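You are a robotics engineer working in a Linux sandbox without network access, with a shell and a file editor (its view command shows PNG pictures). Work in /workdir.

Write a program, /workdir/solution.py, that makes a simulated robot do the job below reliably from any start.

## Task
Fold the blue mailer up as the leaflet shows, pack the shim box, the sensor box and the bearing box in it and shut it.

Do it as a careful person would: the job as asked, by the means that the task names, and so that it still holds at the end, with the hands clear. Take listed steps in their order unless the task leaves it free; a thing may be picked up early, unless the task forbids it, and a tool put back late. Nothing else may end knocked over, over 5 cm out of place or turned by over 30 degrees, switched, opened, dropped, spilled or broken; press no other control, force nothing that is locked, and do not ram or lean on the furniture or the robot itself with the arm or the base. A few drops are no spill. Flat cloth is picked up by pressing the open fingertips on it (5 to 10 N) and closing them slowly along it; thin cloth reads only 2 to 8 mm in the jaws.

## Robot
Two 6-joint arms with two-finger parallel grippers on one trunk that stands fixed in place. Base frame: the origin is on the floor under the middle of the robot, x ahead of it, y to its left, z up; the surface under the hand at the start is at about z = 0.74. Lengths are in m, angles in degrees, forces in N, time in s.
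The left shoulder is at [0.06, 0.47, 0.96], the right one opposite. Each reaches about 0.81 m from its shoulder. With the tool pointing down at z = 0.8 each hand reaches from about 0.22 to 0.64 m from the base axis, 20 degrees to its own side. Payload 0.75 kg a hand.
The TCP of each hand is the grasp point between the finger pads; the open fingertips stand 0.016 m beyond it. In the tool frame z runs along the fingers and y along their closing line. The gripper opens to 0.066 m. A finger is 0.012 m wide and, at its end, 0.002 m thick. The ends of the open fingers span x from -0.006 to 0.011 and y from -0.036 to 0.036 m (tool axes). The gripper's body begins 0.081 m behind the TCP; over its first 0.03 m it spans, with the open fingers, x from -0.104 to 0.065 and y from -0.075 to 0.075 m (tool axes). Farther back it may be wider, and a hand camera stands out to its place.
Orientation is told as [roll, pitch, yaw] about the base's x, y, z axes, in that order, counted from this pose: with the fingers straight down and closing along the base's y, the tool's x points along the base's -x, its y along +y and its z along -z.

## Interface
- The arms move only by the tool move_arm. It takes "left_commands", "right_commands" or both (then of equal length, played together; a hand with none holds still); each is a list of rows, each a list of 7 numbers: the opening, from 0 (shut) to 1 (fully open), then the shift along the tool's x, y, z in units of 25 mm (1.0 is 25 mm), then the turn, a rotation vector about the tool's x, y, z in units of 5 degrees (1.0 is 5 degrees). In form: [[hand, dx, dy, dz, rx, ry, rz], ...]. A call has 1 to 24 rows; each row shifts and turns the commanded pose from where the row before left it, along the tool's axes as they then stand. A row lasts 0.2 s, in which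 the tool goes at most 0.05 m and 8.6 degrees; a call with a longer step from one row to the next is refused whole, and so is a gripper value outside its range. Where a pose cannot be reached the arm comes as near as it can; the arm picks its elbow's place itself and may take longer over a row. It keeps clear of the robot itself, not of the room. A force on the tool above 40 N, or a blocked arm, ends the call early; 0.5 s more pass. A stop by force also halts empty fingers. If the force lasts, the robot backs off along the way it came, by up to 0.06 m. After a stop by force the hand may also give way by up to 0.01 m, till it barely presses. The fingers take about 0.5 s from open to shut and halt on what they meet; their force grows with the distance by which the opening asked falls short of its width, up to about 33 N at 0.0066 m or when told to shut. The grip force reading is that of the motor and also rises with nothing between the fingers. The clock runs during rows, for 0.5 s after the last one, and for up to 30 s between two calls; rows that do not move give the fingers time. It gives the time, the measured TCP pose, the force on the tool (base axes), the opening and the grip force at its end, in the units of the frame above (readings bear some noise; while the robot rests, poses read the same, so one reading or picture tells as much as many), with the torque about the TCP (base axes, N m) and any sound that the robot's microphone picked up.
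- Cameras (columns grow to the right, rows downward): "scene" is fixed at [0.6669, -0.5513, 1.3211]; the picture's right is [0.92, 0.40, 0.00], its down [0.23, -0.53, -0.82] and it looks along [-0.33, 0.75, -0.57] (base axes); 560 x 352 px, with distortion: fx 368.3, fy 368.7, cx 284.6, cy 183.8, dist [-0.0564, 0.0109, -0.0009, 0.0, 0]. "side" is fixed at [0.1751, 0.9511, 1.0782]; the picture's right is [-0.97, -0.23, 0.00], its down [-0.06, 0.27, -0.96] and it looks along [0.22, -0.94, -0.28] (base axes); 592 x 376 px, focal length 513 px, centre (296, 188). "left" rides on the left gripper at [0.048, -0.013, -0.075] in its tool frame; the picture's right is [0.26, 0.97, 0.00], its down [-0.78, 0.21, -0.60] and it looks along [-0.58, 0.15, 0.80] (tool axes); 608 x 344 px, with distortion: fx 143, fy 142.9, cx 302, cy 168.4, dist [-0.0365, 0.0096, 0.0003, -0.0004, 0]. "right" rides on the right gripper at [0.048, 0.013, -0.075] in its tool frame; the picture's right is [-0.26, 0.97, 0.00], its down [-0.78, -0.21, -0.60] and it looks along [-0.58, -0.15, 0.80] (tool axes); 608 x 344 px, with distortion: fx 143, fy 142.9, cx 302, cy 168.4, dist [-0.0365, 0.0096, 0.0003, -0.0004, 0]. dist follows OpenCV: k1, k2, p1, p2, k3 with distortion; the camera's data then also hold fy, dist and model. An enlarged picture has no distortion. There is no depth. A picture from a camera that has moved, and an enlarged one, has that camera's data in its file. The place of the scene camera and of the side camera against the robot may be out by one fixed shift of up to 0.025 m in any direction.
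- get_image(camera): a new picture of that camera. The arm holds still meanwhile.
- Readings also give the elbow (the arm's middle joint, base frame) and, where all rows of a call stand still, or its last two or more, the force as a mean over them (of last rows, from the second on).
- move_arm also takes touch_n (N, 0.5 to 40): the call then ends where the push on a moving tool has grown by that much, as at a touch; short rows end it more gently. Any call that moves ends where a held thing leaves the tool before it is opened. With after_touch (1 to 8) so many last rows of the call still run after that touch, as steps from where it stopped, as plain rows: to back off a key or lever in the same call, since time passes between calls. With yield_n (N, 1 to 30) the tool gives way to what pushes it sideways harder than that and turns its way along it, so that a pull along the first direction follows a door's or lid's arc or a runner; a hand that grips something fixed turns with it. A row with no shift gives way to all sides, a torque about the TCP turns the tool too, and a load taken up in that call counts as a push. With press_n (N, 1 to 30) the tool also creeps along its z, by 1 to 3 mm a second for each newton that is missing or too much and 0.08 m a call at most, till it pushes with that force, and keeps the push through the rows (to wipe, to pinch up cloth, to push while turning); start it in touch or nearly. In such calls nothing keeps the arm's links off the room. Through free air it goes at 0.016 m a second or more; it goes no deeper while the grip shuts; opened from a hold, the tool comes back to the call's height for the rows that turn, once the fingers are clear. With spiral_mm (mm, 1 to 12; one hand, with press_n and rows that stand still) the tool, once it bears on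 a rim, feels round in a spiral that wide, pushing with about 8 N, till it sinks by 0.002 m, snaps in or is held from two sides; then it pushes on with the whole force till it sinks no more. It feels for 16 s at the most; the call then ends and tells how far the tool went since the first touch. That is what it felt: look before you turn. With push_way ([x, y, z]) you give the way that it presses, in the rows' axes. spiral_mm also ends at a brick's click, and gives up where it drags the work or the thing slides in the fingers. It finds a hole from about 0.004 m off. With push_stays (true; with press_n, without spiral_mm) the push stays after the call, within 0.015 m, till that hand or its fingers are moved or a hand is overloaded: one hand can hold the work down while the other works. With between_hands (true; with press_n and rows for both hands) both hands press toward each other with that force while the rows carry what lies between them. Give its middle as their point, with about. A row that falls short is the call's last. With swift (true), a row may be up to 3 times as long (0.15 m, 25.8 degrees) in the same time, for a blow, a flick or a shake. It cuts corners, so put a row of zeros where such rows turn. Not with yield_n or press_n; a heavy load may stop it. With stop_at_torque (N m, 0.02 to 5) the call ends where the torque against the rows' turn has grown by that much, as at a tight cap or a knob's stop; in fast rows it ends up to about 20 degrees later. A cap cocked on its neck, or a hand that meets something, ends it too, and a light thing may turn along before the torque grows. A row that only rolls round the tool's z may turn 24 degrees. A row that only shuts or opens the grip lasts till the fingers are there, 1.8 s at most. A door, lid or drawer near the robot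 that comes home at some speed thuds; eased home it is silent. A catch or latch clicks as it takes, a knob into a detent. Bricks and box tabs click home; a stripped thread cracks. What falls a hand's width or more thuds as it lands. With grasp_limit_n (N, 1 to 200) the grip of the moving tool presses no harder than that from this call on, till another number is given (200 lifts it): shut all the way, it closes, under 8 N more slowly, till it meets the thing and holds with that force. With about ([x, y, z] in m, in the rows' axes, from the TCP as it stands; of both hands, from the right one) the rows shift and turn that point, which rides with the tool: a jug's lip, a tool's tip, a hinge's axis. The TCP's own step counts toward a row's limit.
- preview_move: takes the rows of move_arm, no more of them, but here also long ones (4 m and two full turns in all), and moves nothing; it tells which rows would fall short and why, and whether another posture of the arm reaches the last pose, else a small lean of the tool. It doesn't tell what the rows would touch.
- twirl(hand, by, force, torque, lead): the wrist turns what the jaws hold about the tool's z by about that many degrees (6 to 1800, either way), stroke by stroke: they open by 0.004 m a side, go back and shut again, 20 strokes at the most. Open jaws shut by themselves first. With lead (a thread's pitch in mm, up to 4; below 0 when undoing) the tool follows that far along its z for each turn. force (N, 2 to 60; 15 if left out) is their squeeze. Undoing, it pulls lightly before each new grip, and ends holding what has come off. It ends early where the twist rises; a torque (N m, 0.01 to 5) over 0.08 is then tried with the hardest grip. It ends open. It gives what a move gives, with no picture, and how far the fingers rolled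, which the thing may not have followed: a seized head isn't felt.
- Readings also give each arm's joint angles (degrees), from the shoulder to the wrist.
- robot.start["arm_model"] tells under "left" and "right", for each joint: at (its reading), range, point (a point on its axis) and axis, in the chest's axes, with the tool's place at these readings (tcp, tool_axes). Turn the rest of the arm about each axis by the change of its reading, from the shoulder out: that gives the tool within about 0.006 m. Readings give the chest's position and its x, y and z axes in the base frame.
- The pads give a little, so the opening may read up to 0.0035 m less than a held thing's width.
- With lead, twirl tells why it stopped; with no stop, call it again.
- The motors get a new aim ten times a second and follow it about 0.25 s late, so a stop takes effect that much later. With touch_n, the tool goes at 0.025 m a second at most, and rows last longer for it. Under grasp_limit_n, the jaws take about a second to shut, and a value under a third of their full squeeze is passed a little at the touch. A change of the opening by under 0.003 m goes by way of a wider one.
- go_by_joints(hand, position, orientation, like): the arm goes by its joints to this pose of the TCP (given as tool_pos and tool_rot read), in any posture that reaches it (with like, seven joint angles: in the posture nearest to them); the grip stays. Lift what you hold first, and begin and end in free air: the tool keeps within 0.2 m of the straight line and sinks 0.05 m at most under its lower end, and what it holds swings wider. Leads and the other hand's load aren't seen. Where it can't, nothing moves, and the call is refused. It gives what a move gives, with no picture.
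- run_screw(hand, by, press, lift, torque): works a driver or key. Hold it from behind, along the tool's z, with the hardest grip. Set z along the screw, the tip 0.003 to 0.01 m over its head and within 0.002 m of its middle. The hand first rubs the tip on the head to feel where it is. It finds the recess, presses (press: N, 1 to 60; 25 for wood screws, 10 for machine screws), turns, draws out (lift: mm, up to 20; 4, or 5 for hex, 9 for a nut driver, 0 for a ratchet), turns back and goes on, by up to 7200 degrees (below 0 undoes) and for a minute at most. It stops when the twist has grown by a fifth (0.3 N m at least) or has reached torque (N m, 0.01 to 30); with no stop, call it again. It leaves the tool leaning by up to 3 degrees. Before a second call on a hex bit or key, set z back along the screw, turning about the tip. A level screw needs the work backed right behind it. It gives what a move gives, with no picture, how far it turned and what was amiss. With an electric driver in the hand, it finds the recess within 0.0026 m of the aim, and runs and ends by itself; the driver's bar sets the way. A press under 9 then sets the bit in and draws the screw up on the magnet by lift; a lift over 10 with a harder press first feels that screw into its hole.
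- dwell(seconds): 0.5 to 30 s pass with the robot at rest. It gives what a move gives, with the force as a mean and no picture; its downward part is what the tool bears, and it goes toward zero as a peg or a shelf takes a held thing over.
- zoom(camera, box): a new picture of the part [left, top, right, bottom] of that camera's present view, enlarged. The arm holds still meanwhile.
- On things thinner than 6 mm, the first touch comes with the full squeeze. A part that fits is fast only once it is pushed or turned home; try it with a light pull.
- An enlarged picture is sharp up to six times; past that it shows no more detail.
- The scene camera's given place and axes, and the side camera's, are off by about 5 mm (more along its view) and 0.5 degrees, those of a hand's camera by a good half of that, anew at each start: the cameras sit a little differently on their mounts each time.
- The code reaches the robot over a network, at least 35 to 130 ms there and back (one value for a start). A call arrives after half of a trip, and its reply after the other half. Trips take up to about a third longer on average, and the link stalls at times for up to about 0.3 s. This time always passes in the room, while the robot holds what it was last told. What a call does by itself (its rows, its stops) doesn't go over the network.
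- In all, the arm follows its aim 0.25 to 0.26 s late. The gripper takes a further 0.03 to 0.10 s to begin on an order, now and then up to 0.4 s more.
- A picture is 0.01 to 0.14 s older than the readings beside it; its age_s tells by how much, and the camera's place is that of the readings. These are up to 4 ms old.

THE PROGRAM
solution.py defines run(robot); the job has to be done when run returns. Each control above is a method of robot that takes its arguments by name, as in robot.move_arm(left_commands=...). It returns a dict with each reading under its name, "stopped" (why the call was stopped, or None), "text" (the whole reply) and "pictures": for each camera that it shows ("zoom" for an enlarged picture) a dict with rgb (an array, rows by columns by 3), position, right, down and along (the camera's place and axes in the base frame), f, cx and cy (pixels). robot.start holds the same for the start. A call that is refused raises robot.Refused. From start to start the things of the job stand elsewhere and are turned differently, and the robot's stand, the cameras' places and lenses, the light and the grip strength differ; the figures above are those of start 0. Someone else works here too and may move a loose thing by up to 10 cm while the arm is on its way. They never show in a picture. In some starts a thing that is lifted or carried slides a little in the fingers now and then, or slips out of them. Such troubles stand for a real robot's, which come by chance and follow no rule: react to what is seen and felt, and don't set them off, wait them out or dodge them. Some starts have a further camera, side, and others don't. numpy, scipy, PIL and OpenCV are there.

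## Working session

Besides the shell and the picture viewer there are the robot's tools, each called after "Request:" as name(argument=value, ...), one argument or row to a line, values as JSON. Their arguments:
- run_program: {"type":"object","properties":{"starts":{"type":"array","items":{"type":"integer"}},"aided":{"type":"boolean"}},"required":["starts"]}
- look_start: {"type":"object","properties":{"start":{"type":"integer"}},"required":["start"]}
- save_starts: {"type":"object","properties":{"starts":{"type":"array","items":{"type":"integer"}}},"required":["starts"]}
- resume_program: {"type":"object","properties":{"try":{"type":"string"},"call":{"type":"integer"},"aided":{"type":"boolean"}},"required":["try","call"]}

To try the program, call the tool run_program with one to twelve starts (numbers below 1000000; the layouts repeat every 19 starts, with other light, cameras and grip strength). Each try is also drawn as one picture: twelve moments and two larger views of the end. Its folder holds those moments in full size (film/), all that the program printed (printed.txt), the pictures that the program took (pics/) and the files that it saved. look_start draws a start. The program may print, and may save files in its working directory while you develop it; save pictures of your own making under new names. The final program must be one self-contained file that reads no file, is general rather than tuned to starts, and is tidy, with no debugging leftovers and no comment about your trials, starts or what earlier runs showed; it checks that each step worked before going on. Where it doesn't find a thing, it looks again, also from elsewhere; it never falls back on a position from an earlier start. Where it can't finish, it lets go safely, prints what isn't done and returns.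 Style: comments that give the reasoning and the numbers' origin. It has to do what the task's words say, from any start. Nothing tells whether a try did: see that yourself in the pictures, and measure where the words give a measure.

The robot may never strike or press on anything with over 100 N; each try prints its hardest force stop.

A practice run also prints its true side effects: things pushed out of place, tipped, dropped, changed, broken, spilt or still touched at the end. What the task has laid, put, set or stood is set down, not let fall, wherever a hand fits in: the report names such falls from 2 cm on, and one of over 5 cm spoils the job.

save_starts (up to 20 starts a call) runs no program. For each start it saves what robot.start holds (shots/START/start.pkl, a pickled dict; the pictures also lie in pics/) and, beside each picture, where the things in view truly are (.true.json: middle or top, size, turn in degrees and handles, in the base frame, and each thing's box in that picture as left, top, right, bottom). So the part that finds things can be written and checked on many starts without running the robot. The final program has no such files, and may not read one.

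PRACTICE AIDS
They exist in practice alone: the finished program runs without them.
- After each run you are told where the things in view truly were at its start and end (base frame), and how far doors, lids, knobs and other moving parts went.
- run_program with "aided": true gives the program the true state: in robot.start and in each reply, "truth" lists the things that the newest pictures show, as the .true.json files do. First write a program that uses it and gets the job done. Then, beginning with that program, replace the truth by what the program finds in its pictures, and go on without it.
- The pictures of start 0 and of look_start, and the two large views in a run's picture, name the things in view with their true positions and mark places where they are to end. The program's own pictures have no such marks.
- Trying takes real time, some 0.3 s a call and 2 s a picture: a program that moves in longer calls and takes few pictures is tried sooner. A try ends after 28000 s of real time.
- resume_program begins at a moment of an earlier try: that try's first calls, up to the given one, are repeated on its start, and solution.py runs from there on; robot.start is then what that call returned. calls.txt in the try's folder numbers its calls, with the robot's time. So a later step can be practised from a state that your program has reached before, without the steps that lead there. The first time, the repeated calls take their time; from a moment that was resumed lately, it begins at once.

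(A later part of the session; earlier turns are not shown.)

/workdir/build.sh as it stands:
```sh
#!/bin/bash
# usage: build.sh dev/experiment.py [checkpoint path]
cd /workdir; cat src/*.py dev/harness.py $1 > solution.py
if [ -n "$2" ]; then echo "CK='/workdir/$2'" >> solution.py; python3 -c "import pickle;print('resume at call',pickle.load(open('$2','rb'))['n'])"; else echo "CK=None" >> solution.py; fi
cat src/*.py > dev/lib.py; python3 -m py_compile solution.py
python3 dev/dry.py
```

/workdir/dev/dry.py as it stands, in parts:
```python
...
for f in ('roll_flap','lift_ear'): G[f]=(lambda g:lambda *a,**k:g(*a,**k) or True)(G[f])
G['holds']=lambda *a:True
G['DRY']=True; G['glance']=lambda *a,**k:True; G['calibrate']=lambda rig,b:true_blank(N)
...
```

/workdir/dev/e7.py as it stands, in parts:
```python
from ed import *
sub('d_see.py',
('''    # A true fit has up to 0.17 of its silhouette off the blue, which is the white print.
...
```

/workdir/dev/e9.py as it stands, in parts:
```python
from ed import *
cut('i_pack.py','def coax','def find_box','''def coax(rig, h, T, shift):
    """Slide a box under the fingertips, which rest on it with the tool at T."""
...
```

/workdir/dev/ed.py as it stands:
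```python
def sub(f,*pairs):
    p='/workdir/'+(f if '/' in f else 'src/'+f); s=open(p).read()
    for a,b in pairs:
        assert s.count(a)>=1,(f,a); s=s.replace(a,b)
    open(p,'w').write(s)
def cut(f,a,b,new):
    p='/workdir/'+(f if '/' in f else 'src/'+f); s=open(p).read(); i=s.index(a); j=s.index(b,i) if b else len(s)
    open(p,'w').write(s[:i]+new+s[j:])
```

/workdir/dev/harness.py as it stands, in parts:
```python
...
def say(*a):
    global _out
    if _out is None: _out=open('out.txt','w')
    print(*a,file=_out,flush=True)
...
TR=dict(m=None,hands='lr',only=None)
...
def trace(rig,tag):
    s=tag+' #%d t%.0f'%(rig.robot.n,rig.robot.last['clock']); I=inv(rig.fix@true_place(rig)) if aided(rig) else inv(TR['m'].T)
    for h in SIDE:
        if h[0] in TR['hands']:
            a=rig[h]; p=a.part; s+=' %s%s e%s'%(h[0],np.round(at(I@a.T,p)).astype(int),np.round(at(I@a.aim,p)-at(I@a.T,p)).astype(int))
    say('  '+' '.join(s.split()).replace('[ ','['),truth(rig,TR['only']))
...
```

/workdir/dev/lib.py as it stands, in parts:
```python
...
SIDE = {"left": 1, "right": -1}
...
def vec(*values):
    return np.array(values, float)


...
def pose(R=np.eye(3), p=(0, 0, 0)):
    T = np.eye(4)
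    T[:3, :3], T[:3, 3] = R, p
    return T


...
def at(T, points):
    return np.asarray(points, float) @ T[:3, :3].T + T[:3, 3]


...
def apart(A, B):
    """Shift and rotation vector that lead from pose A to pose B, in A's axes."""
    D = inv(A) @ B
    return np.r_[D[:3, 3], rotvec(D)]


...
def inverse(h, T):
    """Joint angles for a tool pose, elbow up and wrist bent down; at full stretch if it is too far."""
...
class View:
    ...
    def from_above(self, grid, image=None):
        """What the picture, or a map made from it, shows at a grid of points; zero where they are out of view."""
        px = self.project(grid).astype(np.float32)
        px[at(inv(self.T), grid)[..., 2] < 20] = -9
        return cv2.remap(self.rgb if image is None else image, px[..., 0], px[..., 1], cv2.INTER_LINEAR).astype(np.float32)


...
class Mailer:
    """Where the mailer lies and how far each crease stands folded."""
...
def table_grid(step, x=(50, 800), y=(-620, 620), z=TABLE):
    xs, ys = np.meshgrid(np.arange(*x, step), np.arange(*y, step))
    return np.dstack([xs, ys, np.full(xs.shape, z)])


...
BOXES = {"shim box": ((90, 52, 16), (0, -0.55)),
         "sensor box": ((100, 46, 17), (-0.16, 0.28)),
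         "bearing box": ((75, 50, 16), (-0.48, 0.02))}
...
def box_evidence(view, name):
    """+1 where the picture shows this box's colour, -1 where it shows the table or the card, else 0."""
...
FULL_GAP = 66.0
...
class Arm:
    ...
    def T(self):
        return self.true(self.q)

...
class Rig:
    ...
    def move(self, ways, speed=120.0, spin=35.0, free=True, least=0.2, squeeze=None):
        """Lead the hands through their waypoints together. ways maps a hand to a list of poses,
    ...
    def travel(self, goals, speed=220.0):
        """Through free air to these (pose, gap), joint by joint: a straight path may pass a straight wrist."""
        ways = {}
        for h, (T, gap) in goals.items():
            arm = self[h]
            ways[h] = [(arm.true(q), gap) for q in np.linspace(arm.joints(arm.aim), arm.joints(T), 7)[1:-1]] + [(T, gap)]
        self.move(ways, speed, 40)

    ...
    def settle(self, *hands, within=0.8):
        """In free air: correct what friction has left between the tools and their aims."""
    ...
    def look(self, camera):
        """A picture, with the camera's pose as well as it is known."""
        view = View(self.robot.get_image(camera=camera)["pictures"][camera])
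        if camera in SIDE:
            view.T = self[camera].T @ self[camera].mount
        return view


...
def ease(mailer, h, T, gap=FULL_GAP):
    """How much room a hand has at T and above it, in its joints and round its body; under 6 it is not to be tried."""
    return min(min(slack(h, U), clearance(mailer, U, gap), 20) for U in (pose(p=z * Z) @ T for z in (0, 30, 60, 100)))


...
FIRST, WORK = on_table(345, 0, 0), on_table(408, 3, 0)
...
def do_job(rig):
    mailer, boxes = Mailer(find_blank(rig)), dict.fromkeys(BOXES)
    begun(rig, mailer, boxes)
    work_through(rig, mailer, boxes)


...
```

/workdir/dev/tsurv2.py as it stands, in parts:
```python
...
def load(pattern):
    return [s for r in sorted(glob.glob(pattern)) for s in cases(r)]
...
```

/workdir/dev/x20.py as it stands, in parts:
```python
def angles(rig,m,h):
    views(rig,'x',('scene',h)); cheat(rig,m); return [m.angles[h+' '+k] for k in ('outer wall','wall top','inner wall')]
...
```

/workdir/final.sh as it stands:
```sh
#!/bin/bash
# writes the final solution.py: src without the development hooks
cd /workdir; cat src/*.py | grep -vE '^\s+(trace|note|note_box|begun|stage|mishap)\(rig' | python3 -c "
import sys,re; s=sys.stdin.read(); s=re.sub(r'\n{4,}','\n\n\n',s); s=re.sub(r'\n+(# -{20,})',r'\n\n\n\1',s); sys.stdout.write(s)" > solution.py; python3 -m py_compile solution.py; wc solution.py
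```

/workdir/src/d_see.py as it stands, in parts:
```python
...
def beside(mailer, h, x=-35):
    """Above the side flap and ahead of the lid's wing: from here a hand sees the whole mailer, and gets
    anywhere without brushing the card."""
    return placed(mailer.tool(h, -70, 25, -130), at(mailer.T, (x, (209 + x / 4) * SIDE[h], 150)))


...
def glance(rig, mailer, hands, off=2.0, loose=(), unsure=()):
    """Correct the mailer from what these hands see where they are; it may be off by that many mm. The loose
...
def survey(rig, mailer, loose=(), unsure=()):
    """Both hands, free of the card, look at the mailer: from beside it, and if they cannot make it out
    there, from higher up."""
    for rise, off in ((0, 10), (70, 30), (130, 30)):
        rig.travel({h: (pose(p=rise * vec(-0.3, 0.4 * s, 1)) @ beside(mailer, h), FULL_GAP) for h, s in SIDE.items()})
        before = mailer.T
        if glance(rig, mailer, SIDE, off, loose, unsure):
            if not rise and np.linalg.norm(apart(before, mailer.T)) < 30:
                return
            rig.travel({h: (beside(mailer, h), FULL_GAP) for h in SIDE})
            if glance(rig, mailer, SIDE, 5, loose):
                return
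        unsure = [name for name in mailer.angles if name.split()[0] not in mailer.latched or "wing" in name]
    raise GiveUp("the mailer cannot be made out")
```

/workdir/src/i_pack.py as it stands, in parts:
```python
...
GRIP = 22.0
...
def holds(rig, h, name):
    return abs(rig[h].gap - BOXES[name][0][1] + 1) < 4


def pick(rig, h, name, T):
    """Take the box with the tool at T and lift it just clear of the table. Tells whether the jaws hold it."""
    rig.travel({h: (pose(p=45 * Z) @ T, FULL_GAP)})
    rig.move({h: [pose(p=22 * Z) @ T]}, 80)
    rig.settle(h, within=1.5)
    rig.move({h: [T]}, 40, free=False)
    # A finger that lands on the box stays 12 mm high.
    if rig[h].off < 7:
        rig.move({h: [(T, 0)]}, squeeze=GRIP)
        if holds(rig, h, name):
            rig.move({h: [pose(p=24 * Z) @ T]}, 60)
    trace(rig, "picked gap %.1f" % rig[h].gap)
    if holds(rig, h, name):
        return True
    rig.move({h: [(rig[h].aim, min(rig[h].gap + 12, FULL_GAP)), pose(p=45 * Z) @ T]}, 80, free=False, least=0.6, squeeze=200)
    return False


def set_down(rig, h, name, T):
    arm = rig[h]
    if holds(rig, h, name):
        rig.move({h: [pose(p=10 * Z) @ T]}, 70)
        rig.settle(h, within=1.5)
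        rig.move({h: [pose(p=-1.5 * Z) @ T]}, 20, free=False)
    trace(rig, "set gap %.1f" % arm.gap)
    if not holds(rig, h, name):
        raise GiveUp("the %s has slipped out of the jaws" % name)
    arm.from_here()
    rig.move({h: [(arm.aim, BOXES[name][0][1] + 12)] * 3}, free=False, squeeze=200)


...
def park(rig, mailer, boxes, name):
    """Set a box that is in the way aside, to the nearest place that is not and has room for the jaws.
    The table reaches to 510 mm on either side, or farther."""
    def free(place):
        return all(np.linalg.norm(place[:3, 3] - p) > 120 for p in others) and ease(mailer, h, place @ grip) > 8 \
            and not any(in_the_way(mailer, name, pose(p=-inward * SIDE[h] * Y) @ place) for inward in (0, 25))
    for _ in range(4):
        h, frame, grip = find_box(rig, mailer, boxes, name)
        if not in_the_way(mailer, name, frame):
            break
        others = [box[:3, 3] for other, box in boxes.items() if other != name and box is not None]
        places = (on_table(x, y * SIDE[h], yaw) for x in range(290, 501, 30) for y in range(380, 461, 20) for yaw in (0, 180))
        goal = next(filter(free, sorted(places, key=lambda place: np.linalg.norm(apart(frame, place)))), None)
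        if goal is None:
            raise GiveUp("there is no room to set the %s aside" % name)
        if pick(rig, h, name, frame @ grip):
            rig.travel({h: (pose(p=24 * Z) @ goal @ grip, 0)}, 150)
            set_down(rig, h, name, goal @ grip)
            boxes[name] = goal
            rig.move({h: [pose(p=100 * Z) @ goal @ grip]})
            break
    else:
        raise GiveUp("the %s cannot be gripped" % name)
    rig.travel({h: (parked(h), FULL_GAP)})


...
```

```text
truly, at the end (base frame, m): blue mailer middle [0.39, 0.011, 0.741], turned -96.0 degrees; shim box middle [0.393, 0.012, 0.751], turned -6.0 degrees; blue mailer inside top [0.394, 0.011, 0.743], turned -96.0 degrees; sensor box middle [0.381, 0.009, 0.767], turned -96.0 degrees; bearing box middle [0.383, 0.014, 0.784], turned -7.0 degrees; blue mailer left wall top middle [0.4, 0.101, 0.815], turned to 81.1 degrees (shut 90.0, open 0.0); blue mailer right wall top middle [0.381, -0.078, 0.815], turned to 80.2 degrees (shut 90.0, open 0.0); blue mailer left front ear middle [0.364, 0.105, 0.779], turned to 89.9 degrees (shut 90.0, open 0.0); blue mailer left outer wall middle [0.4, 0.104, 0.778], turned to 89.7 degrees (shut 90.0, open 0.0); blue mailer right front ear middle [0.346, -0.074, 0.779], turned to 89.8 degrees (shut 90.0, open 0.0); blue mailer right outer wall middle [0.381, -0.082, 0.778], turned to 89.7 degrees (shut 90.0, open 0.0); blue mailer left inner wall middle [0.4, 0.097, 0.78], turned to 98.3 degrees (shut 90.0, open 0.0); blue mailer right inner wall middle [0.381, -0.075, 0.78], turned to 99.1 degrees (shut 90.0, open 0.0); blue mailer left lid wing middle [0.402, 0.087, 0.786], turned to 101.6 degrees (shut 90.0, open 0.0); blue mailer right back ear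 middle [0.412, -0.082, 0.777], turned to 89.5 degrees (shut 90.0, open 0.0); blue mailer right lid wing middle [0.386, -0.065, 0.786], turned to 102.1 degrees (shut 90.0, open 0.0)
truly, parts that move: blue mailer left inner wall turns from 90 (shut) to 0 (open) degrees: 0 at the start, -0.4 to 107.4 on the way, 98.3 at the end; blue mailer back wall turns from 90 (shut) to 0 (open) degrees: -0 at the start, -0 to 150 on the way, 89.9 at the end; blue mailer left wall top turns from 90 (shut) to 0 (open) degrees: 0 at the start, -1.4 to 95.1 on the way, 81.1 at the end; blue mailer right back ear turns from 90 (shut) to 0 (open) degrees: 0 at the start, -20.9 to 171.4 on the way, 89.5 at the end; blue mailer right outer wall turns from 90 (shut) to 0 (open) degrees: -0 at the start, -0 to 91.5 on the way, 89.7 at the end; blue mailer left back ear turns from 90 (shut) to 0 (open) degrees: 0 at the start, -35.3 to 172 on the way, 89.5 at the end; blue mailer left outer wall turns from 90 (shut) to 0 (open) degrees: -0 at the start, -0 to 91.6 on the way, 89.7 at the end; blue mailer right wall top turns from 90 (shut) to 0 (open) degrees: 0 at the start, -1.7 to 84.1 on the way, 80.2 at the end
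Done: the back wall raised
Done: the back wall upright
Done: the front wall raised
Done: the front wall upright
Done: the left ears in
Done: the right ears in
Done: the left wall latched
Done: the right wall latched
Done: the shim box packed
Done: the sensor box packed
Done: the bearing box packed
Done: the left lid wing folded
Done: the right lid wing folded
Done: the lid shut

start 55: the program ran to its end; ended at 1219 s after 661 calls; force stops 1, the hardest at 40 N; side effects: none; picture: runs/080_start55/film.png
truly, at the start (base frame, m): blue mailer middle [0.325, 0.024, 0.741], turned -119.0 degrees; shim box middle [0.375, 0.316, 0.748], turned 27.0 degrees; blue mailer inside top [0.329, 0.022, 0.743], turned -119.0 degrees; sensor box middle [0.57, 0.266, 0.748], turned 93.0 degrees; bearing box middle [0.338, -0.41, 0.748], turned 19.0 degrees; blue mailer right back ear middle [0.35, -0.121, 0.741], turned to 0.0 degrees (shut 90.0, open 0.0); blue mailer right outer wall middle [0.263, -0.09, 0.741], turned to -0.0 degrees (shut 90.0, open 0.0); blue mailer right wall top middle [0.244, -0.125, 0.741], turned to 0.0 degrees (shut 90.0, open 0.0); blue mailer back wall middle [0.407, -0.02, 0.741], turned to -0.0 degrees (shut 90.0, open 0.0); blue mailer right lid wing middle [0.434, -0.16, 0.741], turned to 0.0 degrees (shut 90.0, open 0.0); blue mailer left inner wall middle [0.425, 0.208, 0.741], turned to 0.0 degrees (shut 90.0, open 0.0); blue mailer right inner wall middle [0.225, -0.159, 0.741], turned to 0.0 degrees (shut 90.0, open 0.0); blue mailer left wall top middle [0.407, 0.173, 0.741], turned to 0.0 degrees (shut 90.0, open 0.0); blue mailer left outer wall middle [0.387, 0.138, 0.741], turned to -0.0 degrees (shut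 90.0, open 0.0); blue mailer left front ear middle [0.3, 0.169, 0.741], turned to -0.0 degrees (shut 90.0, open 0.0); blue mailer right front ear middle [0.19, -0.033, 0.741], turned to -0.0 degrees (shut 90.0, open 0.0)
truly, at the end (base frame, m): blue mailer middle [0.405, 0.007, 0.741], turned -97.0 degrees; shim box middle [0.406, 0.01, 0.751], turned 172.0 degrees; blue mailer inside top [0.409, 0.006, 0.743], turned -97.0 degrees; sensor box middle [0.398, 0.01, 0.767], turned -97.0 degrees; bearing box middle [0.398, 0.01, 0.784], turned 173.0 degrees; blue mailer left wall top middle [0.416, 0.096, 0.815], turned to 80.2 degrees (shut 90.0, open 0.0); blue mailer right wall top middle [0.394, -0.083, 0.815], turned to 80.3 degrees (shut 90.0, open 0.0); blue mailer left front ear middle [0.38, 0.1, 0.779], turned to 89.8 degrees (shut 90.0, open 0.0); blue mailer left outer wall middle [0.416, 0.1, 0.778], turned to 89.7 degrees (shut 90.0, open 0.0); blue mailer right front ear middle [0.359, -0.078, 0.779], turned to 89.8 degrees (shut 90.0, open 0.0); blue mailer right outer wall middle [0.394, -0.086, 0.778], turned to 89.7 degrees (shut 90.0, open 0.0); blue mailer left inner wall middle [0.415, 0.092, 0.78], turned to 99.1 degrees (shut 90.0, open 0.0); blue mailer right inner wall middle [0.395, -0.079, 0.78], turned to 99.0 degrees (shut 90.0, open 0.0); blue mailer left lid wing middle [0.418, 0.083, 0.786], turned to 100.9 degrees (shut 90.0, open 0.0); blue mailer right back ear middle [0.425, -0.087, 0.777], turned to 89.5 degrees (shut 90.0, open 0.0); blue mailer right lid wing middle [0.399, -0.069, 0.786], turned to 102.0 degrees (shut 90.0, open 0.0)
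truly, parts that move: blue mailer right back ear turns from 90 (shut) to 0 (open) degrees: 0 at the start, -17.3 to 172 on the way, 89.5 at the end; blue mailer right outer wall turns from 90 (shut) to 0 (open) degrees: -0 at the start, -0 to 91.7 on the way, 89.7 at the end; blue mailer right wall top turns from 90 (shut) to 0 (open) degrees: 0 at the start, -1 to 89.6 on the way, 80.3 at the end; blue mailer back wall turns from 90 (shut) to 0 (open) degrees: -0 at the start, -0 to 148.7 on the way, 89.9 at the end; blue mailer right lid wing turns from 90 (shut) to 0 (open) degrees: 0 at the start, 0 to 172 on the way, 102 at the end; blue mailer left inner wall turns from 90 (shut) to 0 (open) degrees: 0 at the start, -0.1 to 108.8 on the way, 99.1 at the end; blue mailer right inner wall turns from 90 (shut) to 0 (open) degrees: 0 at the start, -0.1 to 110 on the way, 99 at the end; blue mailer left wall top turns from 90 (shut) to 0 (open) degrees: 0 at the start, -1.1 to 93.1 on the way, 80.2 at the end
Done: the back wall raised
Done: the back wall upright
Done: the front wall raised
Done: the front wall upright
Done: the left ears in
Done: the right ears in
Done: the left wall latched
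Done: the right wall latched
Done: the shim box packed
Done: the sensor box packed
Done: the bearing box packed
Done: the left lid wing folded
Done: the right lid wing folded
Done: the lid shut

start 56: the program ran to its end; ended at 1308 s after 695 calls; force stops 0; side effects: none; picture: runs/080_start56/film.png
truly, at the start (base frame, m): blue mailer middle [0.314, -0.028, 0.741], turned -107.0 degrees; shim box middle [0.276, 0.217, 0.748], turned -167.0 degrees; blue mailer inside top [0.318, -0.029, 0.743], turned -107.0 degrees; sensor box middle [0.442, 0.291, 0.748], turned 47.0 degrees; bearing box middle [0.443, -0.356, 0.748], turned -94.0 degrees; blue mailer left inner wall middle [0.374, 0.173, 0.741], turned to 0.0 degrees (shut 90.0, open 0.0); blue mailer left wall top middle [0.363, 0.135, 0.741], turned to 0.0 degrees (shut 90.0, open 0.0); blue mailer right back ear middle [0.369, -0.164, 0.741], turned to 0.0 degrees (shut 90.0, open 0.0); blue mailer right outer wall middle [0.277, -0.152, 0.741], turned to -0.0 degrees (shut 90.0, open 0.0); blue mailer left outer wall middle [0.351, 0.097, 0.741], turned to -0.0 degrees (shut 90.0, open 0.0); blue mailer right wall top middle [0.266, -0.191, 0.741], turned to 0.0 degrees (shut 90.0, open 0.0); blue mailer right inner wall middle [0.255, -0.228, 0.741], turned to 0.0 degrees (shut 90.0, open 0.0); blue mailer back wall middle [0.404, -0.054, 0.741], turned to -0.0 degrees (shut 90.0, open 0.0); blue mailer left back ear middle [0.435, 0.057, 0.741], turned to 0.0 degrees (shut 90.0, open 0.0); blue mailer left front ear middle [0.259, 0.109, 0.741], turned to -0.0 degrees (shut 90.0, open 0.0); blue mailer right front ear middle [0.194, -0.112, 0.741], turned to -0.0 degrees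 (shut 90.0, open 0.0)
truly, at the end (base frame, m): blue mailer middle [0.394, 0.014, 0.741], turned -94.0 degrees; shim box middle [0.397, 0.016, 0.751], turned -4.0 degrees; blue mailer inside top [0.398, 0.014, 0.743], turned -94.0 degrees; sensor box middle [0.384, 0.012, 0.767], turned 86.0 degrees; bearing box middle [0.39, 0.016, 0.784], turned -4.0 degrees; blue mailer left wall top middle [0.401, 0.104, 0.815], turned to 80.1 degrees (shut 90.0, open 0.0); blue mailer left front ear middle [0.365, 0.107, 0.779], turned to 89.7 degrees (shut 90.0, open 0.0); blue mailer left outer wall middle [0.401, 0.108, 0.778], turned to 89.7 degrees (shut 90.0, open 0.0); blue mailer right wall top middle [0.387, -0.076, 0.815], turned to 80.6 degrees (shut 90.0, open 0.0); blue mailer left inner wall middle [0.4, 0.1, 0.78], turned to 99.2 degrees (shut 90.0, open 0.0); blue mailer left lid wing middle [0.402, 0.09, 0.786], turned to 102.2 degrees (shut 90.0, open 0.0); blue mailer left back ear middle [0.431, 0.102, 0.776], turned to 89.5 degrees (shut 90.0, open 0.0); blue mailer right front ear middle [0.352, -0.073, 0.779], turned to 89.8 degrees (shut 90.0, open 0.0); blue mailer right outer wall middle [0.387, -0.079, 0.778], turned to 89.7 degrees (shut 90.0, open 0.0); blue mailer right inner wall middle [0.388, -0.072, 0.78], turned to 98.8 degrees (shut 90.0, open 0.0); blue mailer right lid wing middle [0.391, -0.062, 0.786], turned to 101.9 degrees (shut 90.0, open 0.0)
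truly, parts that move: blue mailer left inner wall turns from 90 (shut) to 0 (open) degrees: 0 at the start, -0.1 to 109.7 on the way, 99.2 at the end; blue mailer left wall top turns from 90 (shut) to 0 (open) degrees: 0 at the start, -1 to 91.3 on the way, 80.1 at the end; blue mailer right back ear turns from 90 (shut) to 0 (open) degrees: 0 at the start, -18.4 to 172 on the way, 89.6 at the end; blue mailer right outer wall turns from 90 (shut) to 0 (open) degrees: -0 at the start, -0 to 91.7 on the way, 89.7 at the end; blue mailer left outer wall turns from 90 (shut) to 0 (open) degrees: -0 at the start, -0.2 to 91.8 on the way, 89.7 at the end; blue mailer right wall top turns from 90 (shut) to 0 (open) degrees: 0 at the start, -0.1 to 91.4 on the way, 80.6 at the end; blue mailer right inner wall turns from 90 (shut) to 0 (open) degrees: 0 at the start, -0.1 to 109.5 on the way, 98.8 at the end; blue mailer back wall turns from 90 (shut) to 0 (open) degrees: -0 at the start, -0 to 149 on the way, 90.8 at the end
Done: the back wall raised
Done: the back wall upright
Done: the front wall raised
Done: the front wall upright
Done: the left ears in
Done: the right ears in
Done: the left wall latched
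Done: the right wall latched
Done: the shim box packed
Done: the sensor box packed
Done: the bearing box packed
Done: the left lid wing folded
Done: the right lid wing folded
Done: the lid shut

start 57: the program ran to its end; ended at 1190 s after 636 calls; force stops 0; side effects: none; picture: runs/080_start57/film.png
truly, at the start (base frame, m): blue mailer middle [0.278, 0.151, 0.741], turned -111.0 degrees; shim box middle [0.313, 0.445, 0.748], turned -25.0 degrees; blue mailer inside top [0.282, 0.15, 0.743], turned -111.0 degrees; sensor box middle [0.457, 0.401, 0.748], turned 153.0 degrees; bearing box middle [0.5, -0.195, 0.748], turned -167.0 degrees; blue mailer right outer wall middle [0.232, 0.03, 0.741], turned to -0.0 degrees (shut 90.0, open 0.0); blue mailer right back ear middle [0.323, 0.011, 0.741], turned to 0.0 degrees (shut 90.0, open 0.0); blue mailer right wall top middle [0.218, -0.008, 0.741], turned to 0.0 degrees (shut 90.0, open 0.0); blue mailer back wall middle [0.365, 0.118, 0.741], turned to -0.0 degrees (shut 90.0, open 0.0); blue mailer right inner wall middle [0.204, -0.044, 0.741], turned to 0.0 degrees (shut 90.0, open 0.0); blue mailer right front ear middle [0.151, 0.076, 0.741], turned to -0.0 degrees (shut 90.0, open 0.0); blue mailer right lid wing middle [0.411, -0.016, 0.741], turned to 0.0 degrees (shut 90.0, open 0.0); blue mailer front wall middle [0.191, 0.184, 0.741], turned to -0.0 degrees (shut 90.0, open 0.0); blue mailer lid middle [0.45, 0.086, 0.741], turned to -0.0 degrees (shut 90.0, open 0.0); blue mailer left back ear middle [0.405, 0.226, 0.741], turned to 0.0 degrees (shut 90.0, open 0.0); blue mailer left outer wall middle [0.324, 0.273, 0.741], turned to -0.0 degrees (shut 90.0, open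 0.0)
truly, at the end (base frame, m): blue mailer middle [0.392, 0.009, 0.741], turned -94.0 degrees; shim box middle [0.394, 0.007, 0.751], turned 175.0 degrees; blue mailer inside top [0.396, 0.008, 0.743], turned -94.0 degrees; sensor box middle [0.381, 0.007, 0.767], turned -94.0 degrees; bearing box middle [0.383, 0.011, 0.784], turned -4.0 degrees; blue mailer left wall top middle [0.399, 0.099, 0.815], turned to 79.2 degrees (shut 90.0, open 0.0); blue mailer left front ear middle [0.363, 0.101, 0.779], turned to 89.7 degrees (shut 90.0, open 0.0); blue mailer right wall top middle [0.385, -0.081, 0.815], turned to 79.7 degrees (shut 90.0, open 0.0); blue mailer left outer wall middle [0.399, 0.102, 0.778], turned to 89.7 degrees (shut 90.0, open 0.0); blue mailer left inner wall middle [0.399, 0.095, 0.78], turned to 100.1 degrees (shut 90.0, open 0.0); blue mailer right front ear middle [0.349, -0.078, 0.779], turned to 89.8 degrees (shut 90.0, open 0.0); blue mailer left lid wing middle [0.401, 0.085, 0.786], turned to 102.0 degrees (shut 90.0, open 0.0); blue mailer right outer wall middle [0.385, -0.085, 0.778], turned to 89.7 degrees (shut 90.0, open 0.0); blue mailer right inner wall middle [0.385, -0.077, 0.78], turned to 99.7 degrees (shut 90.0, open 0.0); blue mailer left back ear middle [0.43, 0.096, 0.777], turned to 89.6 degrees (shut 90.0, open 0.0); blue mailer right lid wing middle [0.389, -0.068, 0.786], turned to 101.8 degrees (shut 90.0, open 0.0)
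truly, parts that move: blue mailer right outer wall turns from 90 (shut) to 0 (open) degrees: -0 at the start, -0 to 91.8 on the way, 89.7 at the end; blue mailer right back ear turns from 90 (shut) to 0 (open) degrees: 0 at the start, -15.9 to 172 on the way, 89.5 at the end; blue mailer right wall top turns from 90 (shut) to 0 (open) degrees: 0 at the start, -1 to 89.9 on the way, 79.7 at the end; blue mailer back wall turns from 90 (shut) to 0 (open) degrees: -0 at the start, -0 to 148.2 on the way, 89.7 at the end; blue mailer right inner wall turns from 90 (shut) to 0 (open) degrees: 0 at the start, -0.1 to 110.9 on the way, 99.7 at the end; blue mailer right front ear turns from 90 (shut) to 0 (open) degrees: -0 at the start, -34.8 to 172 on the way, 89.8 at the end; blue mailer right lid wing turns from 90 (shut) to 0 (open) degrees: 0 at the start, -1.2 to 172 on the way, 101.8 at the end; blue mailer front wall turns from 90 (shut) to 0 (open) degrees: -0 at the start, -0 to 148.7 on the way, 82.9 at the end
Done: the back wall raised
Done: the back wall upright
Done: the front wall raised
Done: the front wall upright
Done: the left ears in
Done: the right ears in
Done: the left wall latched
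Done: the right wall latched
Done: the shim box packed
Done: the sensor box packed
Done: the bearing box packed
Done: the left lid wing folded
Done: the right lid wing folded
Done: the lid shut

start 58: the program ran to its end; ended at 1215 s after 655 calls; force stops 1, the hardest at 40 N; side effects: none; picture: runs/080_start58/film.png
truly, at the start (base frame, m): blue mailer middle [0.298, -0.024, 0.741], turned -61.0 degrees; shim box middle [0.337, 0.45, 0.748], turned 135.0 degrees; blue mailer inside top [0.301, -0.022, 0.743], turned -61.0 degrees; sensor box middle [0.496, 0.313, 0.748], turned 99.0 degrees; bearing box middle [0.226, -0.379, 0.748], turned 143.0 degrees; blue mailer left lid wing middle [0.407, 0.16, 0.741], turned to 0.0 degrees (shut 90.0, open 0.0); blue mailer left back ear middle [0.323, 0.121, 0.741], turned to 0.0 degrees (shut 90.0, open 0.0); blue mailer lid middle [0.46, 0.065, 0.741], turned to -0.0 degrees (shut 90.0, open 0.0); blue mailer back wall middle [0.379, 0.021, 0.741], turned to -0.0 degrees (shut 90.0, open 0.0); blue mailer right outer wall middle [0.36, -0.138, 0.741], turned to -0.0 degrees (shut 90.0, open 0.0); blue mailer left wall top middle [0.216, 0.125, 0.741], turned to 0.0 degrees (shut 90.0, open 0.0); blue mailer left outer wall middle [0.235, 0.09, 0.741], turned to -0.0 degrees (shut 90.0, open 0.0); blue mailer left inner wall middle [0.198, 0.16, 0.741], turned to 0.0 degrees (shut 90.0, open 0.0); blue mailer right wall top middle [0.379, -0.173, 0.741], turned to 0.0 degrees (shut 90.0, open 0.0); blue mailer tuck flap middle [0.537, 0.107, 0.741], turned to -0.0 degrees (shut 90.0, open 0.0); blue mailer right front ear middle [0.272, -0.169, 0.741], turned to -0.0 degrees (shut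 90.0, open 0.0)
truly, at the end (base frame, m): blue mailer middle [0.403, 0.008, 0.741], turned -92.0 degrees; shim box middle [0.406, 0.009, 0.751], turned -3.0 degrees; blue mailer inside top [0.407, 0.008, 0.743], turned -92.0 degrees; sensor box middle [0.393, 0.008, 0.767], turned -92.0 degrees; bearing box middle [0.393, 0.011, 0.784], turned -2.0 degrees; blue mailer left wall top middle [0.406, 0.099, 0.815], turned to 80.9 degrees (shut 90.0, open 0.0); blue mailer left front ear middle [0.37, 0.099, 0.779], turned to 89.8 degrees (shut 90.0, open 0.0); blue mailer right wall top middle [0.401, -0.082, 0.815], turned to 80.6 degrees (shut 90.0, open 0.0); blue mailer left outer wall middle [0.406, 0.102, 0.778], turned to 89.7 degrees (shut 90.0, open 0.0); blue mailer left inner wall middle [0.406, 0.095, 0.78], turned to 98.5 degrees (shut 90.0, open 0.0); blue mailer right front ear middle [0.365, -0.081, 0.779], turned to 89.7 degrees (shut 90.0, open 0.0); blue mailer left lid wing middle [0.407, 0.085, 0.786], turned to 102.2 degrees (shut 90.0, open 0.0); blue mailer right outer wall middle [0.401, -0.085, 0.778], turned to 89.7 degrees (shut 90.0, open 0.0); blue mailer left back ear middle [0.437, 0.098, 0.776], turned to 89.5 degrees (shut 90.0, open 0.0); blue mailer right inner wall middle [0.401, -0.078, 0.78], turned to 98.7 degrees (shut 90.0, open 0.0); blue mailer right lid wing middle [0.403, -0.068, 0.786], turned to 101.9 degrees (shut 90.0, open 0.0)
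truly, parts that move: blue mailer left lid wing turns from 90 (shut) to 0 (open) degrees: 0 at the start, -12.5 to 172 on the way, 102.2 at the end; blue mailer left back ear turns from 90 (shut) to 0 (open) degrees: 0 at the start, -34.3 to 170.3 on the way, 89.5 at the end; blue mailer lid turns from 90 (shut) to 0 (open) degrees: -0 at the start, -35.1 to 91.5 on the way, 91.4 at the end; blue mailer back wall turns from 90 (shut) to 0 (open) degrees: -0 at the start, -0 to 149.6 on the way, 91 at the end; blue mailer right outer wall turns from 90 (shut) to 0 (open) degrees: -0 at the start, -0 to 91.6 on the way, 89.7 at the end; blue mailer left wall top turns from 90 (shut) to 0 (open) degrees: 0 at the start, -0.3 to 94.5 on the way, 80.9 at the end; blue mailer left outer wall turns from 90 (shut) to 0 (open) degrees: -0 at the start, -0 to 91.4 on the way, 89.7 at the end; blue mailer left inner wall turns from 90 (shut) to 0 (open) degrees: 0 at the start, -0.2 to 109 on the way, 98.5 at the end
Done: the back wall raised
Done: the back wall upright
Done: the front wall raised
Done: the front wall upright
Done: the left ears in
Done: the right ears in
Done: the left wall latched
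Done: the right wall latched
Done: the shim box packed
On the way to the sensor box packed: the sensor box has slipped out of the jaws
Done: the sensor box packed
Done: the bearing box packed
Done: the left lid wing folded
Done: the right lid wing folded
Done: the lid shut
```

View /workdir/runs/080_start50/film.png

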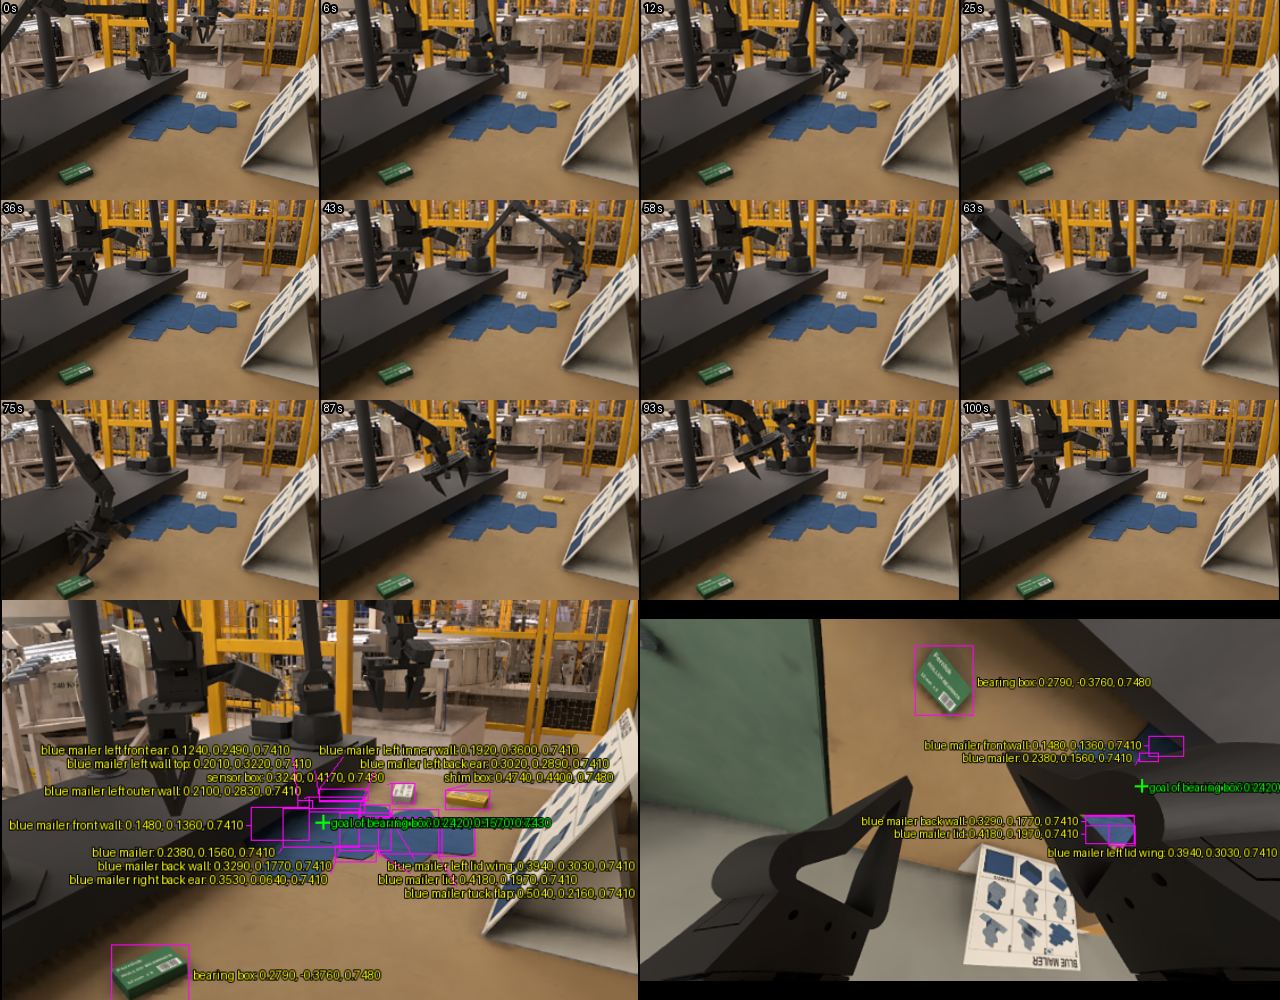

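```bash
cd /workdir; cp solution.py /workdir/v/solution_080.py; cp -r src src_080; ls runs/080_start50 runs/080_start50/pics | tr '\n' ' '; sed -n '28,70p' runs/080_start50/calls.txt | cut -c1-260
```

```text
runs/080_start50: calls.txt film film.png pics printed.txt solution.py  runs/080_start50/pics: 000_left.json 000_left.png 000_right.json 000_right.png 000_scene.json 000_scene.png 000_side.json 000_side.png 001_scene.json 001_scene.png 004_left.json 004_left.png 007_left.json 007_left.png 009_left.json 009_left.png 011_left.json 011_left.png 014_left.json 014_left.png 016_left.json 016_left.png 020_right.json 020_right.png 022_right.json 022_right.png 025_right.json 025_right.png 027_right.json 027_right.png 029_right.json 029_right.png 032_right.json 032_right.png 034_scene.json 034_scene.png 035_left.json 035_left.png 036_right.json 036_right.png 038_left.json 038_left.png 055_right.json 055_right.png 28 35.1 s move_arm
29 36.0 s get_image
30 36.1 s get_image
31 36.2 s get_image
32 40.8 s move_arm
33 40.9 s get_image
34 42.8 s move_arm
35 43.8 s move_arm
36 45.0 s move_arm
37 46.1 s move_arm
38 47.1 s move_arm
39 50.1 s move_arm
40 50.9 s move_arm
41 52.0 s move_arm
42 53.2 s move_arm
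43 54.8 s move_arm
44 57.8 s move_arm
45 63.4 s move_arm
46 63.5 s get_image
47 69.0 s move_arm
48 70.8 s move_arm
49 71.7 s move_arm
50 73.5 s move_arm
51 74.7 s move_arm
52 75.9 s move_arm
53 77.5 s move_arm
54 79.4 s move_arm
55 81.2 s move_arm
56 83.0 s move_arm
57 87.2 s move_arm
58 88.4 s move_arm
59 90.0 s move_arm
60 91.1 s move_arm
61 92.7 s move_arm
62 95.7 s move_arm
63 99.9 s move_arm
```

```bash
cd /workdir; cat > dev/open.py <<'E'
_coax=coax
def coax(rig,h,T,shift):
    say('  coax',h,T[:3,3],T[:3,2]*100,'q',inverse(h,T),'ease %.0f'%ease(TR['m'],h,T,0),shift); _coax(rig,h,T,shift); trace(rig,'coaxed')
def experiment(rig,m=None,boxes=None):
    TR['until']=120
    do_job(rig)
E
./build.sh dev/open.py | tail -1 | cut -c1-100
```

```text
dry: 184 s shift_blank:984 l tip+1/Lbe -3,tip+1/Lwing -3,tip+1/lid -3; shift_blank:984 r tip-1/Rout 
```

Request:
run_program(
  starts=[50],
  aided=true,
)

```text
start 50: the program ran to its end; ended at 180 s after 108 calls; force stops 0; side effects: none; picture: runs/081_start50/film.png
truly, at the start (base frame, m): blue mailer middle [0.238, 0.156, 0.741], turned -77.0 degrees; shim box middle [0.516, 0.374, 0.748], turned -112.0 degrees; blue mailer inside top [0.242, 0.157, 0.743], turned -77.0 degrees; sensor box middle [0.324, 0.417, 0.748], turned 104.0 degrees; bearing box middle [0.242, -0.336, 0.748], turned 69.0 degrees; blue mailer right wall top middle [0.276, -0.009, 0.741], turned to 0.0 degrees (shut 90.0, open 0.0); blue mailer right outer wall middle [0.267, 0.03, 0.741], turned to -0.0 degrees (shut 90.0, open 0.0); blue mailer right inner wall middle [0.284, -0.048, 0.741], turned to 0.0 degrees (shut 90.0, open 0.0); blue mailer right back ear middle [0.353, 0.064, 0.741], turned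 to 0.0 degrees (shut 90.0, open 0.0); blue mailer right front ear middle [0.174, 0.024, 0.741], turned to -0.0 degrees (shut 90.0, open 0.0); blue mailer back wall middle [0.329, 0.177, 0.741], turned to -0.0 degrees (shut 90.0, open 0.0); blue mailer right lid wing middle [0.442, 0.09, 0.741], turned to 0.0 degrees (shut 90.0, open 0.0); blue mailer front wall middle [0.148, 0.136, 0.741], turned to -0.0 degrees (shut 90.0, open 0.0); blue mailer left lid wing middle [0.394, 0.303, 0.741], turned to 0.0 degrees (shut 90.0, open 0.0); blue mailer lid middle [0.418, 0.197, 0.741], turned to -0.0 degrees (shut 90.0, open 0.0); blue mailer left back ear middle [0.302, 0.289, 0.741], turned to 0.0 degrees (shut 90.0, open 0.0)
truly, at the end (base frame, m): blue mailer middle [0.411, 0.003, 0.741], turned -88.0 degrees; shim box middle [0.474, 0.44, 0.748], turned 180.0 degrees; blue mailer inside top [0.415, 0.003, 0.743], turned -88.0 degrees; sensor box middle [0.324, 0.417, 0.748], turned 104.0 degrees; bearing box middle [0.29, -0.38, 0.748], turned -1.0 degrees; blue mailer left inner wall middle [0.402, 0.212, 0.742], turned to 0.0 degrees (shut 90.0, open 0.0); blue mailer right inner wall middle [0.419, -0.206, 0.742], turned to -0.0 degrees (shut 90.0, open 0.0); blue mailer left wall top middle [0.404, 0.173, 0.742], turned to 0.0 degrees (shut 90.0, open 0.0); blue mailer right wall top middle [0.418, -0.167, 0.742], turned to -0.0 degrees (shut 90.0, open 0.0); blue mailer left outer wall middle [0.406, 0.133, 0.742], turned to 0.0 degrees (shut 90.0, open 0.0); blue mailer right outer wall middle [0.416, -0.127, 0.742], turned to 0.0 degrees (shut 90.0, open 0.0); blue mailer right front ear middle [0.324, -0.116, 0.742], turned to 0.1 degrees (shut 90.0,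 open 0.0); blue mailer left front ear middle [0.315, 0.114, 0.742], turned to 0.0 degrees (shut 90.0, open 0.0); blue mailer left back ear middle [0.484, 0.12, 0.77], turned to 13.8 degrees (shut 90.0, open 0.0); blue mailer right back ear middle [0.497, -0.109, 0.766], turned to 0.1 degrees (shut 90.0, open 0.0); blue mailer left lid wing middle [0.554, 0.118, 0.83], turned to 0.1 degrees (shut 90.0, open 0.0)
truly, parts that move: blue mailer right wall top turns from 90 (shut) to 0 (open) degrees: 0 at the start, 0 to 0 on the way, -0 at the end; blue mailer right outer wall turns from 90 (shut) to 0 (open) degrees: -0 at the start, -0 to 0.1 on the way, 0 at the end; blue mailer right inner wall turns from 90 (shut) to 0 (open) degrees: 0 at the start, 0 to 0 on the way, -0 at the end; blue mailer right back ear turns from 90 (shut) to 0 (open) degrees: 0 at the start, 0 to 0.1 on the way, 0.1 at the end; blue mailer right front ear turns from 90 (shut) to 0 (open) degrees: -0 at the start, -0 to 0.1 on the way, 0.1 at the end; blue mailer back wall turns from 90 (shut) to 0 (open) degrees: -0 at the start, -0 to 96.6 on the way, 44.1 at the end; blue mailer right lid wing turns from 90 (shut) to 0 (open) degrees: 0 at the start, 0 to 0.1 on the way, 0.1 at the end; blue mailer front wall turns from 90 (shut) to 0 (open) degrees: -0 at the start, -0 to 0.1 on the way, 0.1 at the end
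Done: the back wall raised
```

```bash
cd /workdir; ./final.sh; head -20 runs/081_start50/out.txt | cut -c1-200; ls runs/080_start50/film; python3 - <<'E'
import cv2,numpy as np,glob,json
f=sorted(glob.glob('runs/080_start50/film/*'))
print(json.load(open('runs/080_start50/pics/055_right.json')))
a=[cv2.resize(cv2.imread(x),(608,382)) for x in f[7:10]]+[cv2.resize(cv2.imread('runs/080_start50/pics/055_right.png'),(608,382))]
cv2.imwrite('v/a.png',np.vstack([np.hstack(a[:2]),np.hstack(a[2:])]))
E
```

```text
 1864 13357 92460 solution.py
STAGE the back wall raised (0) #28 t35 at(235,157,13)
  box #33 shim 0.80 (513,374,68) err (1 -2 0)
  picked gap 51.7 #38 t47 l[318 151 26] e[2 -1 5] r[-35 -502 223] e[-1 0 -2] M(238,156,0 y13 t0) B=0 lid=0 Lbe=0
  set gap 51.7 #41 t52 l[293 222 6] e[0 1 -2] r[-35 -502 224] e[-1 0 -3] M(238,156,0 y13 t0) B=0 lid=0 Lbe=0
  box #46 bear 0.72 (242,-337,70) err (1 -1 0)
  picked gap 49.1 #52 t75 l[113 163 219] e[1 -1 1] r[-104 -483 30] e[-1 1 0] M(238,156,0 y13 t0) B=0 lid=0 Lbe=0
  set gap 49.1 #57 t81 l[113 164 219] e[2 -2 1] r[-66 -535 7] e[-2 0 -2] M(238,156,0 y13 t0) B=0 lid=0 Lbe=0
  brought #67 t103 l[99 104 54] e[-1 1 0] r[101 -122 54] e[-2 -2 1] M(344,4,1 y1 t0) B=0 lid=0 Lbe=0
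  seen #70 stray 0.03 met 631 moved [-6  8  1] err [-0.1 -0.   0.2] 
  seen #72 stray 0.01 met 171 moved [-1 -1  0] err [-1.1 -1.2 -0. ] 
  lifted #80 t130 l[88 119 29] e[2 -3 0] r[-18 -145 142] e[-2 -3 -2] M(344,3,1 y2 t0) B=0 lid=0 Lbe=12
  up #98 t162 l[53 88 53] e[10 -2 5] r[5 -9 3] e[0 2 0] M(344,0,0 y0 t0) B=97 lid=1 Lbe=14
  seen #102 stray 0.03 met 172 moved [ 2 -3 -1] err [0.6 0.1 0.2] Lbe14:-14
  seen #108 stray 0.02 met 524 moved [-1  0  2] err [-0.3 -0.7  0.1] Lbe14:-14
STAGE the back wall upright (0) #108 t180 at(408,3,3)
l last):
  File "solution.py", line 1952, in run
    try: experiment(rig,**state)
         ~~~~~~~~~~^^^^^^^^^^^^^
  File "solution.py", line 2016, in experiment
00_0s.png
01_6s.png
02_12s.png
03_25s.png
04_36s.png
05_43s.png
06_58s.png
07_63s.png
08_75s.png
09_87s.png
10_93s.png
11_100s.png
{'position': [0.2979, -0.3179, 0.9418], 'right': [0.4887, -0.848, -0.2054], 'down': [-0.5713, -0.4889, 0.6593], 'along': [-0.6595, -0.2048, -0.7233], 'f': 143.0, 'cx': 302.0, 'cy': 168.4, 'fy': 142.9, 'dist': [-0.0365, 0.0096, 0.0003, -0.0004, 0], 'model': 'radial', 'age_s': 0.043}
```

View /workdir/v/a.png

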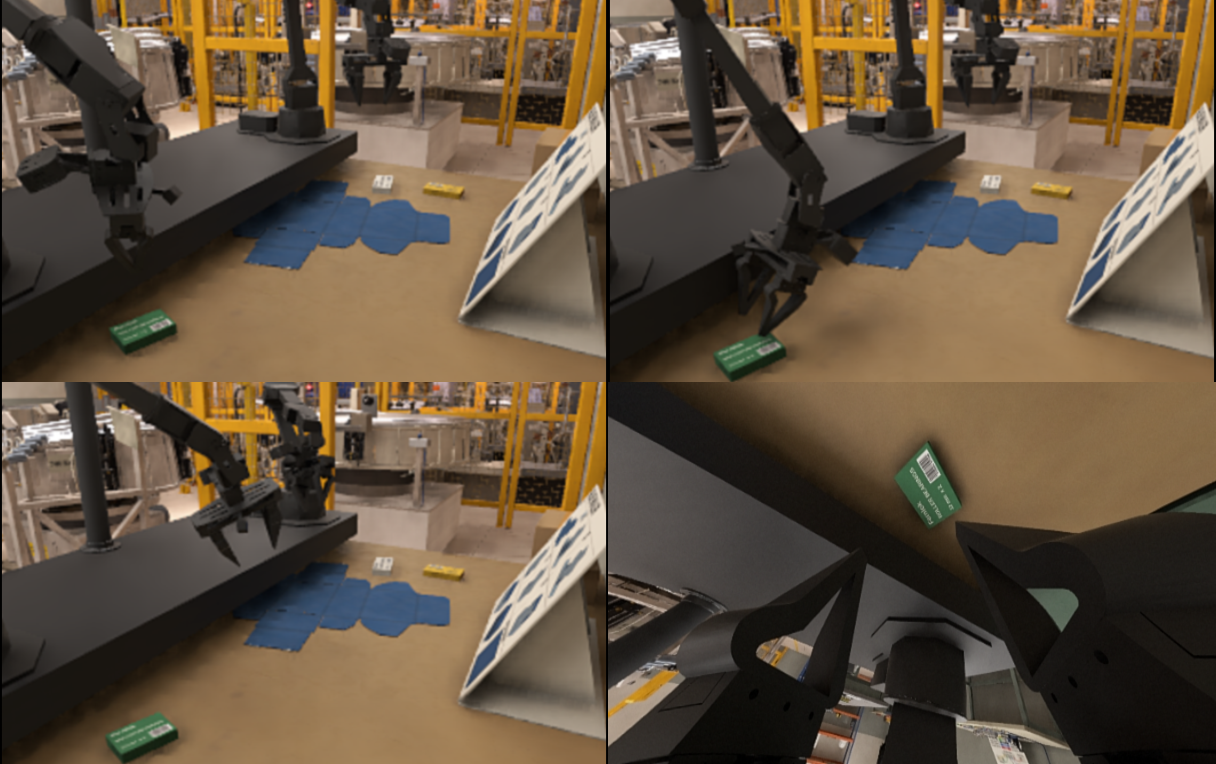

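```bash
cd /workdir/dev; cat > e10.py <<'E'
from ed import *
cut('d_see.py','''    for rise, off in ((0, 10)''','''        unsure = [name''','''    def go(rise):
        # A blank that is still flat may lie too near the trunk for the hands to get beside it.
        near = mailer if mailer.angles["back wall"] > 30 else Mailer(FIRST)
        rig.travel({h: (pose(p=rise * vec(-0.3, 0.4 * s, 1)) @ beside(near, h), FULL_GAP) for h, s in SIDE.items()})
    for rise, off in ((0, 10), (70, 30), (130, 30)):
        go(rise)
        before = mailer.T
        if glance(rig, mailer, SIDE, off, loose, unsure):
            if not rise and np.linalg.norm(apart(before, mailer.T)) < 30:
                return
            go(0)
            if glance(rig, mailer, SIDE, 5, loose):
                return
''')
cut('i_pack.py','def pick(','def set_down','''def has_left(view, name, box):
    """Whether the table shows where the box's top was measured."""
    length, width, height = BOXES[name][0]
    top = table_grid(2, (3 - length / 2, length / 2 - 3), (3 - width / 2, width / 2 - 3), height)
    bare = np.uint8(view.from_above(at(box, top), box_evidence(view, name)) < -0.5)
    return cv2.morphologyEx(bare, cv2.MORPH_OPEN, np.ones((3, 3))).mean() > 0.12


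def pick(rig, h, name, box, grip):
    """Take the box and lift it just clear of the table. Tells whether the jaws hold it."""
    T = box @ grip
    rig.travel({h: (pose(p=45 * Z) @ T, FULL_GAP)})
    rig.move({h: [pose(p=22 * Z) @ T]}, 80)
    rig.settle(h, within=1.5)
    if not has_left(rig.look(h), name, box):
        rig.move({h: [T]}, 40, free=False)
        # A finger that lands on the box stays 12 mm high.
        if rig[h].off < 7:
            rig.move({h: [(T, 0)]}, squeeze=GRIP)
            if holds(rig, h, name):
                rig.move({h: [pose(p=24 * Z) @ T]}, 60)
    trace(rig, "picked gap %.1f" % rig[h].gap)
    if holds(rig, h, name):
        return True
    rig.move({h: [(rig[h].aim, min(rig[h].gap + 12, FULL_GAP)), pose(p=45 * Z) @ T]}, 80, free=False, least=0.6, squeeze=200)
    return False


''')
sub('i_pack.py',('pick(rig, h, name, frame @ grip)','pick(rig, h, name, frame, grip)'))
E
python3 e10.py; cat > open.py <<'E'
_hl=has_left; KEPT=[]
def has_left(view,name,box):
    r=_hl(view,name,box); KEPT.append((view,name,box,r)); pickle.dump([(v.__dict__,n,b,r) for v,n,b,r in KEPT],open('left.pkl','wb')); say('  has_left',name,r); return r
def in_the_way(mailer,name,box,_w=in_the_way):
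    return _w(mailer,name,box) or name not in [k[1] for k in KEPT] and sys._getframe(1).f_code.co_name in ('clear_table','park')
def bring(rig,m): raise SystemError('enough')
def experiment(rig,m=None,boxes=None):
    do_job(rig)
E
cd ..; sed -i "s/^G\['holds'\]=lambda \*a:True/G['holds']=lambda *a:True; G['has_left']=lambda *a:False/" dev/dry.py; ./build.sh dev/open.py | tail -2 | cut -c1-100
```

```text
dry: 51 s 
```

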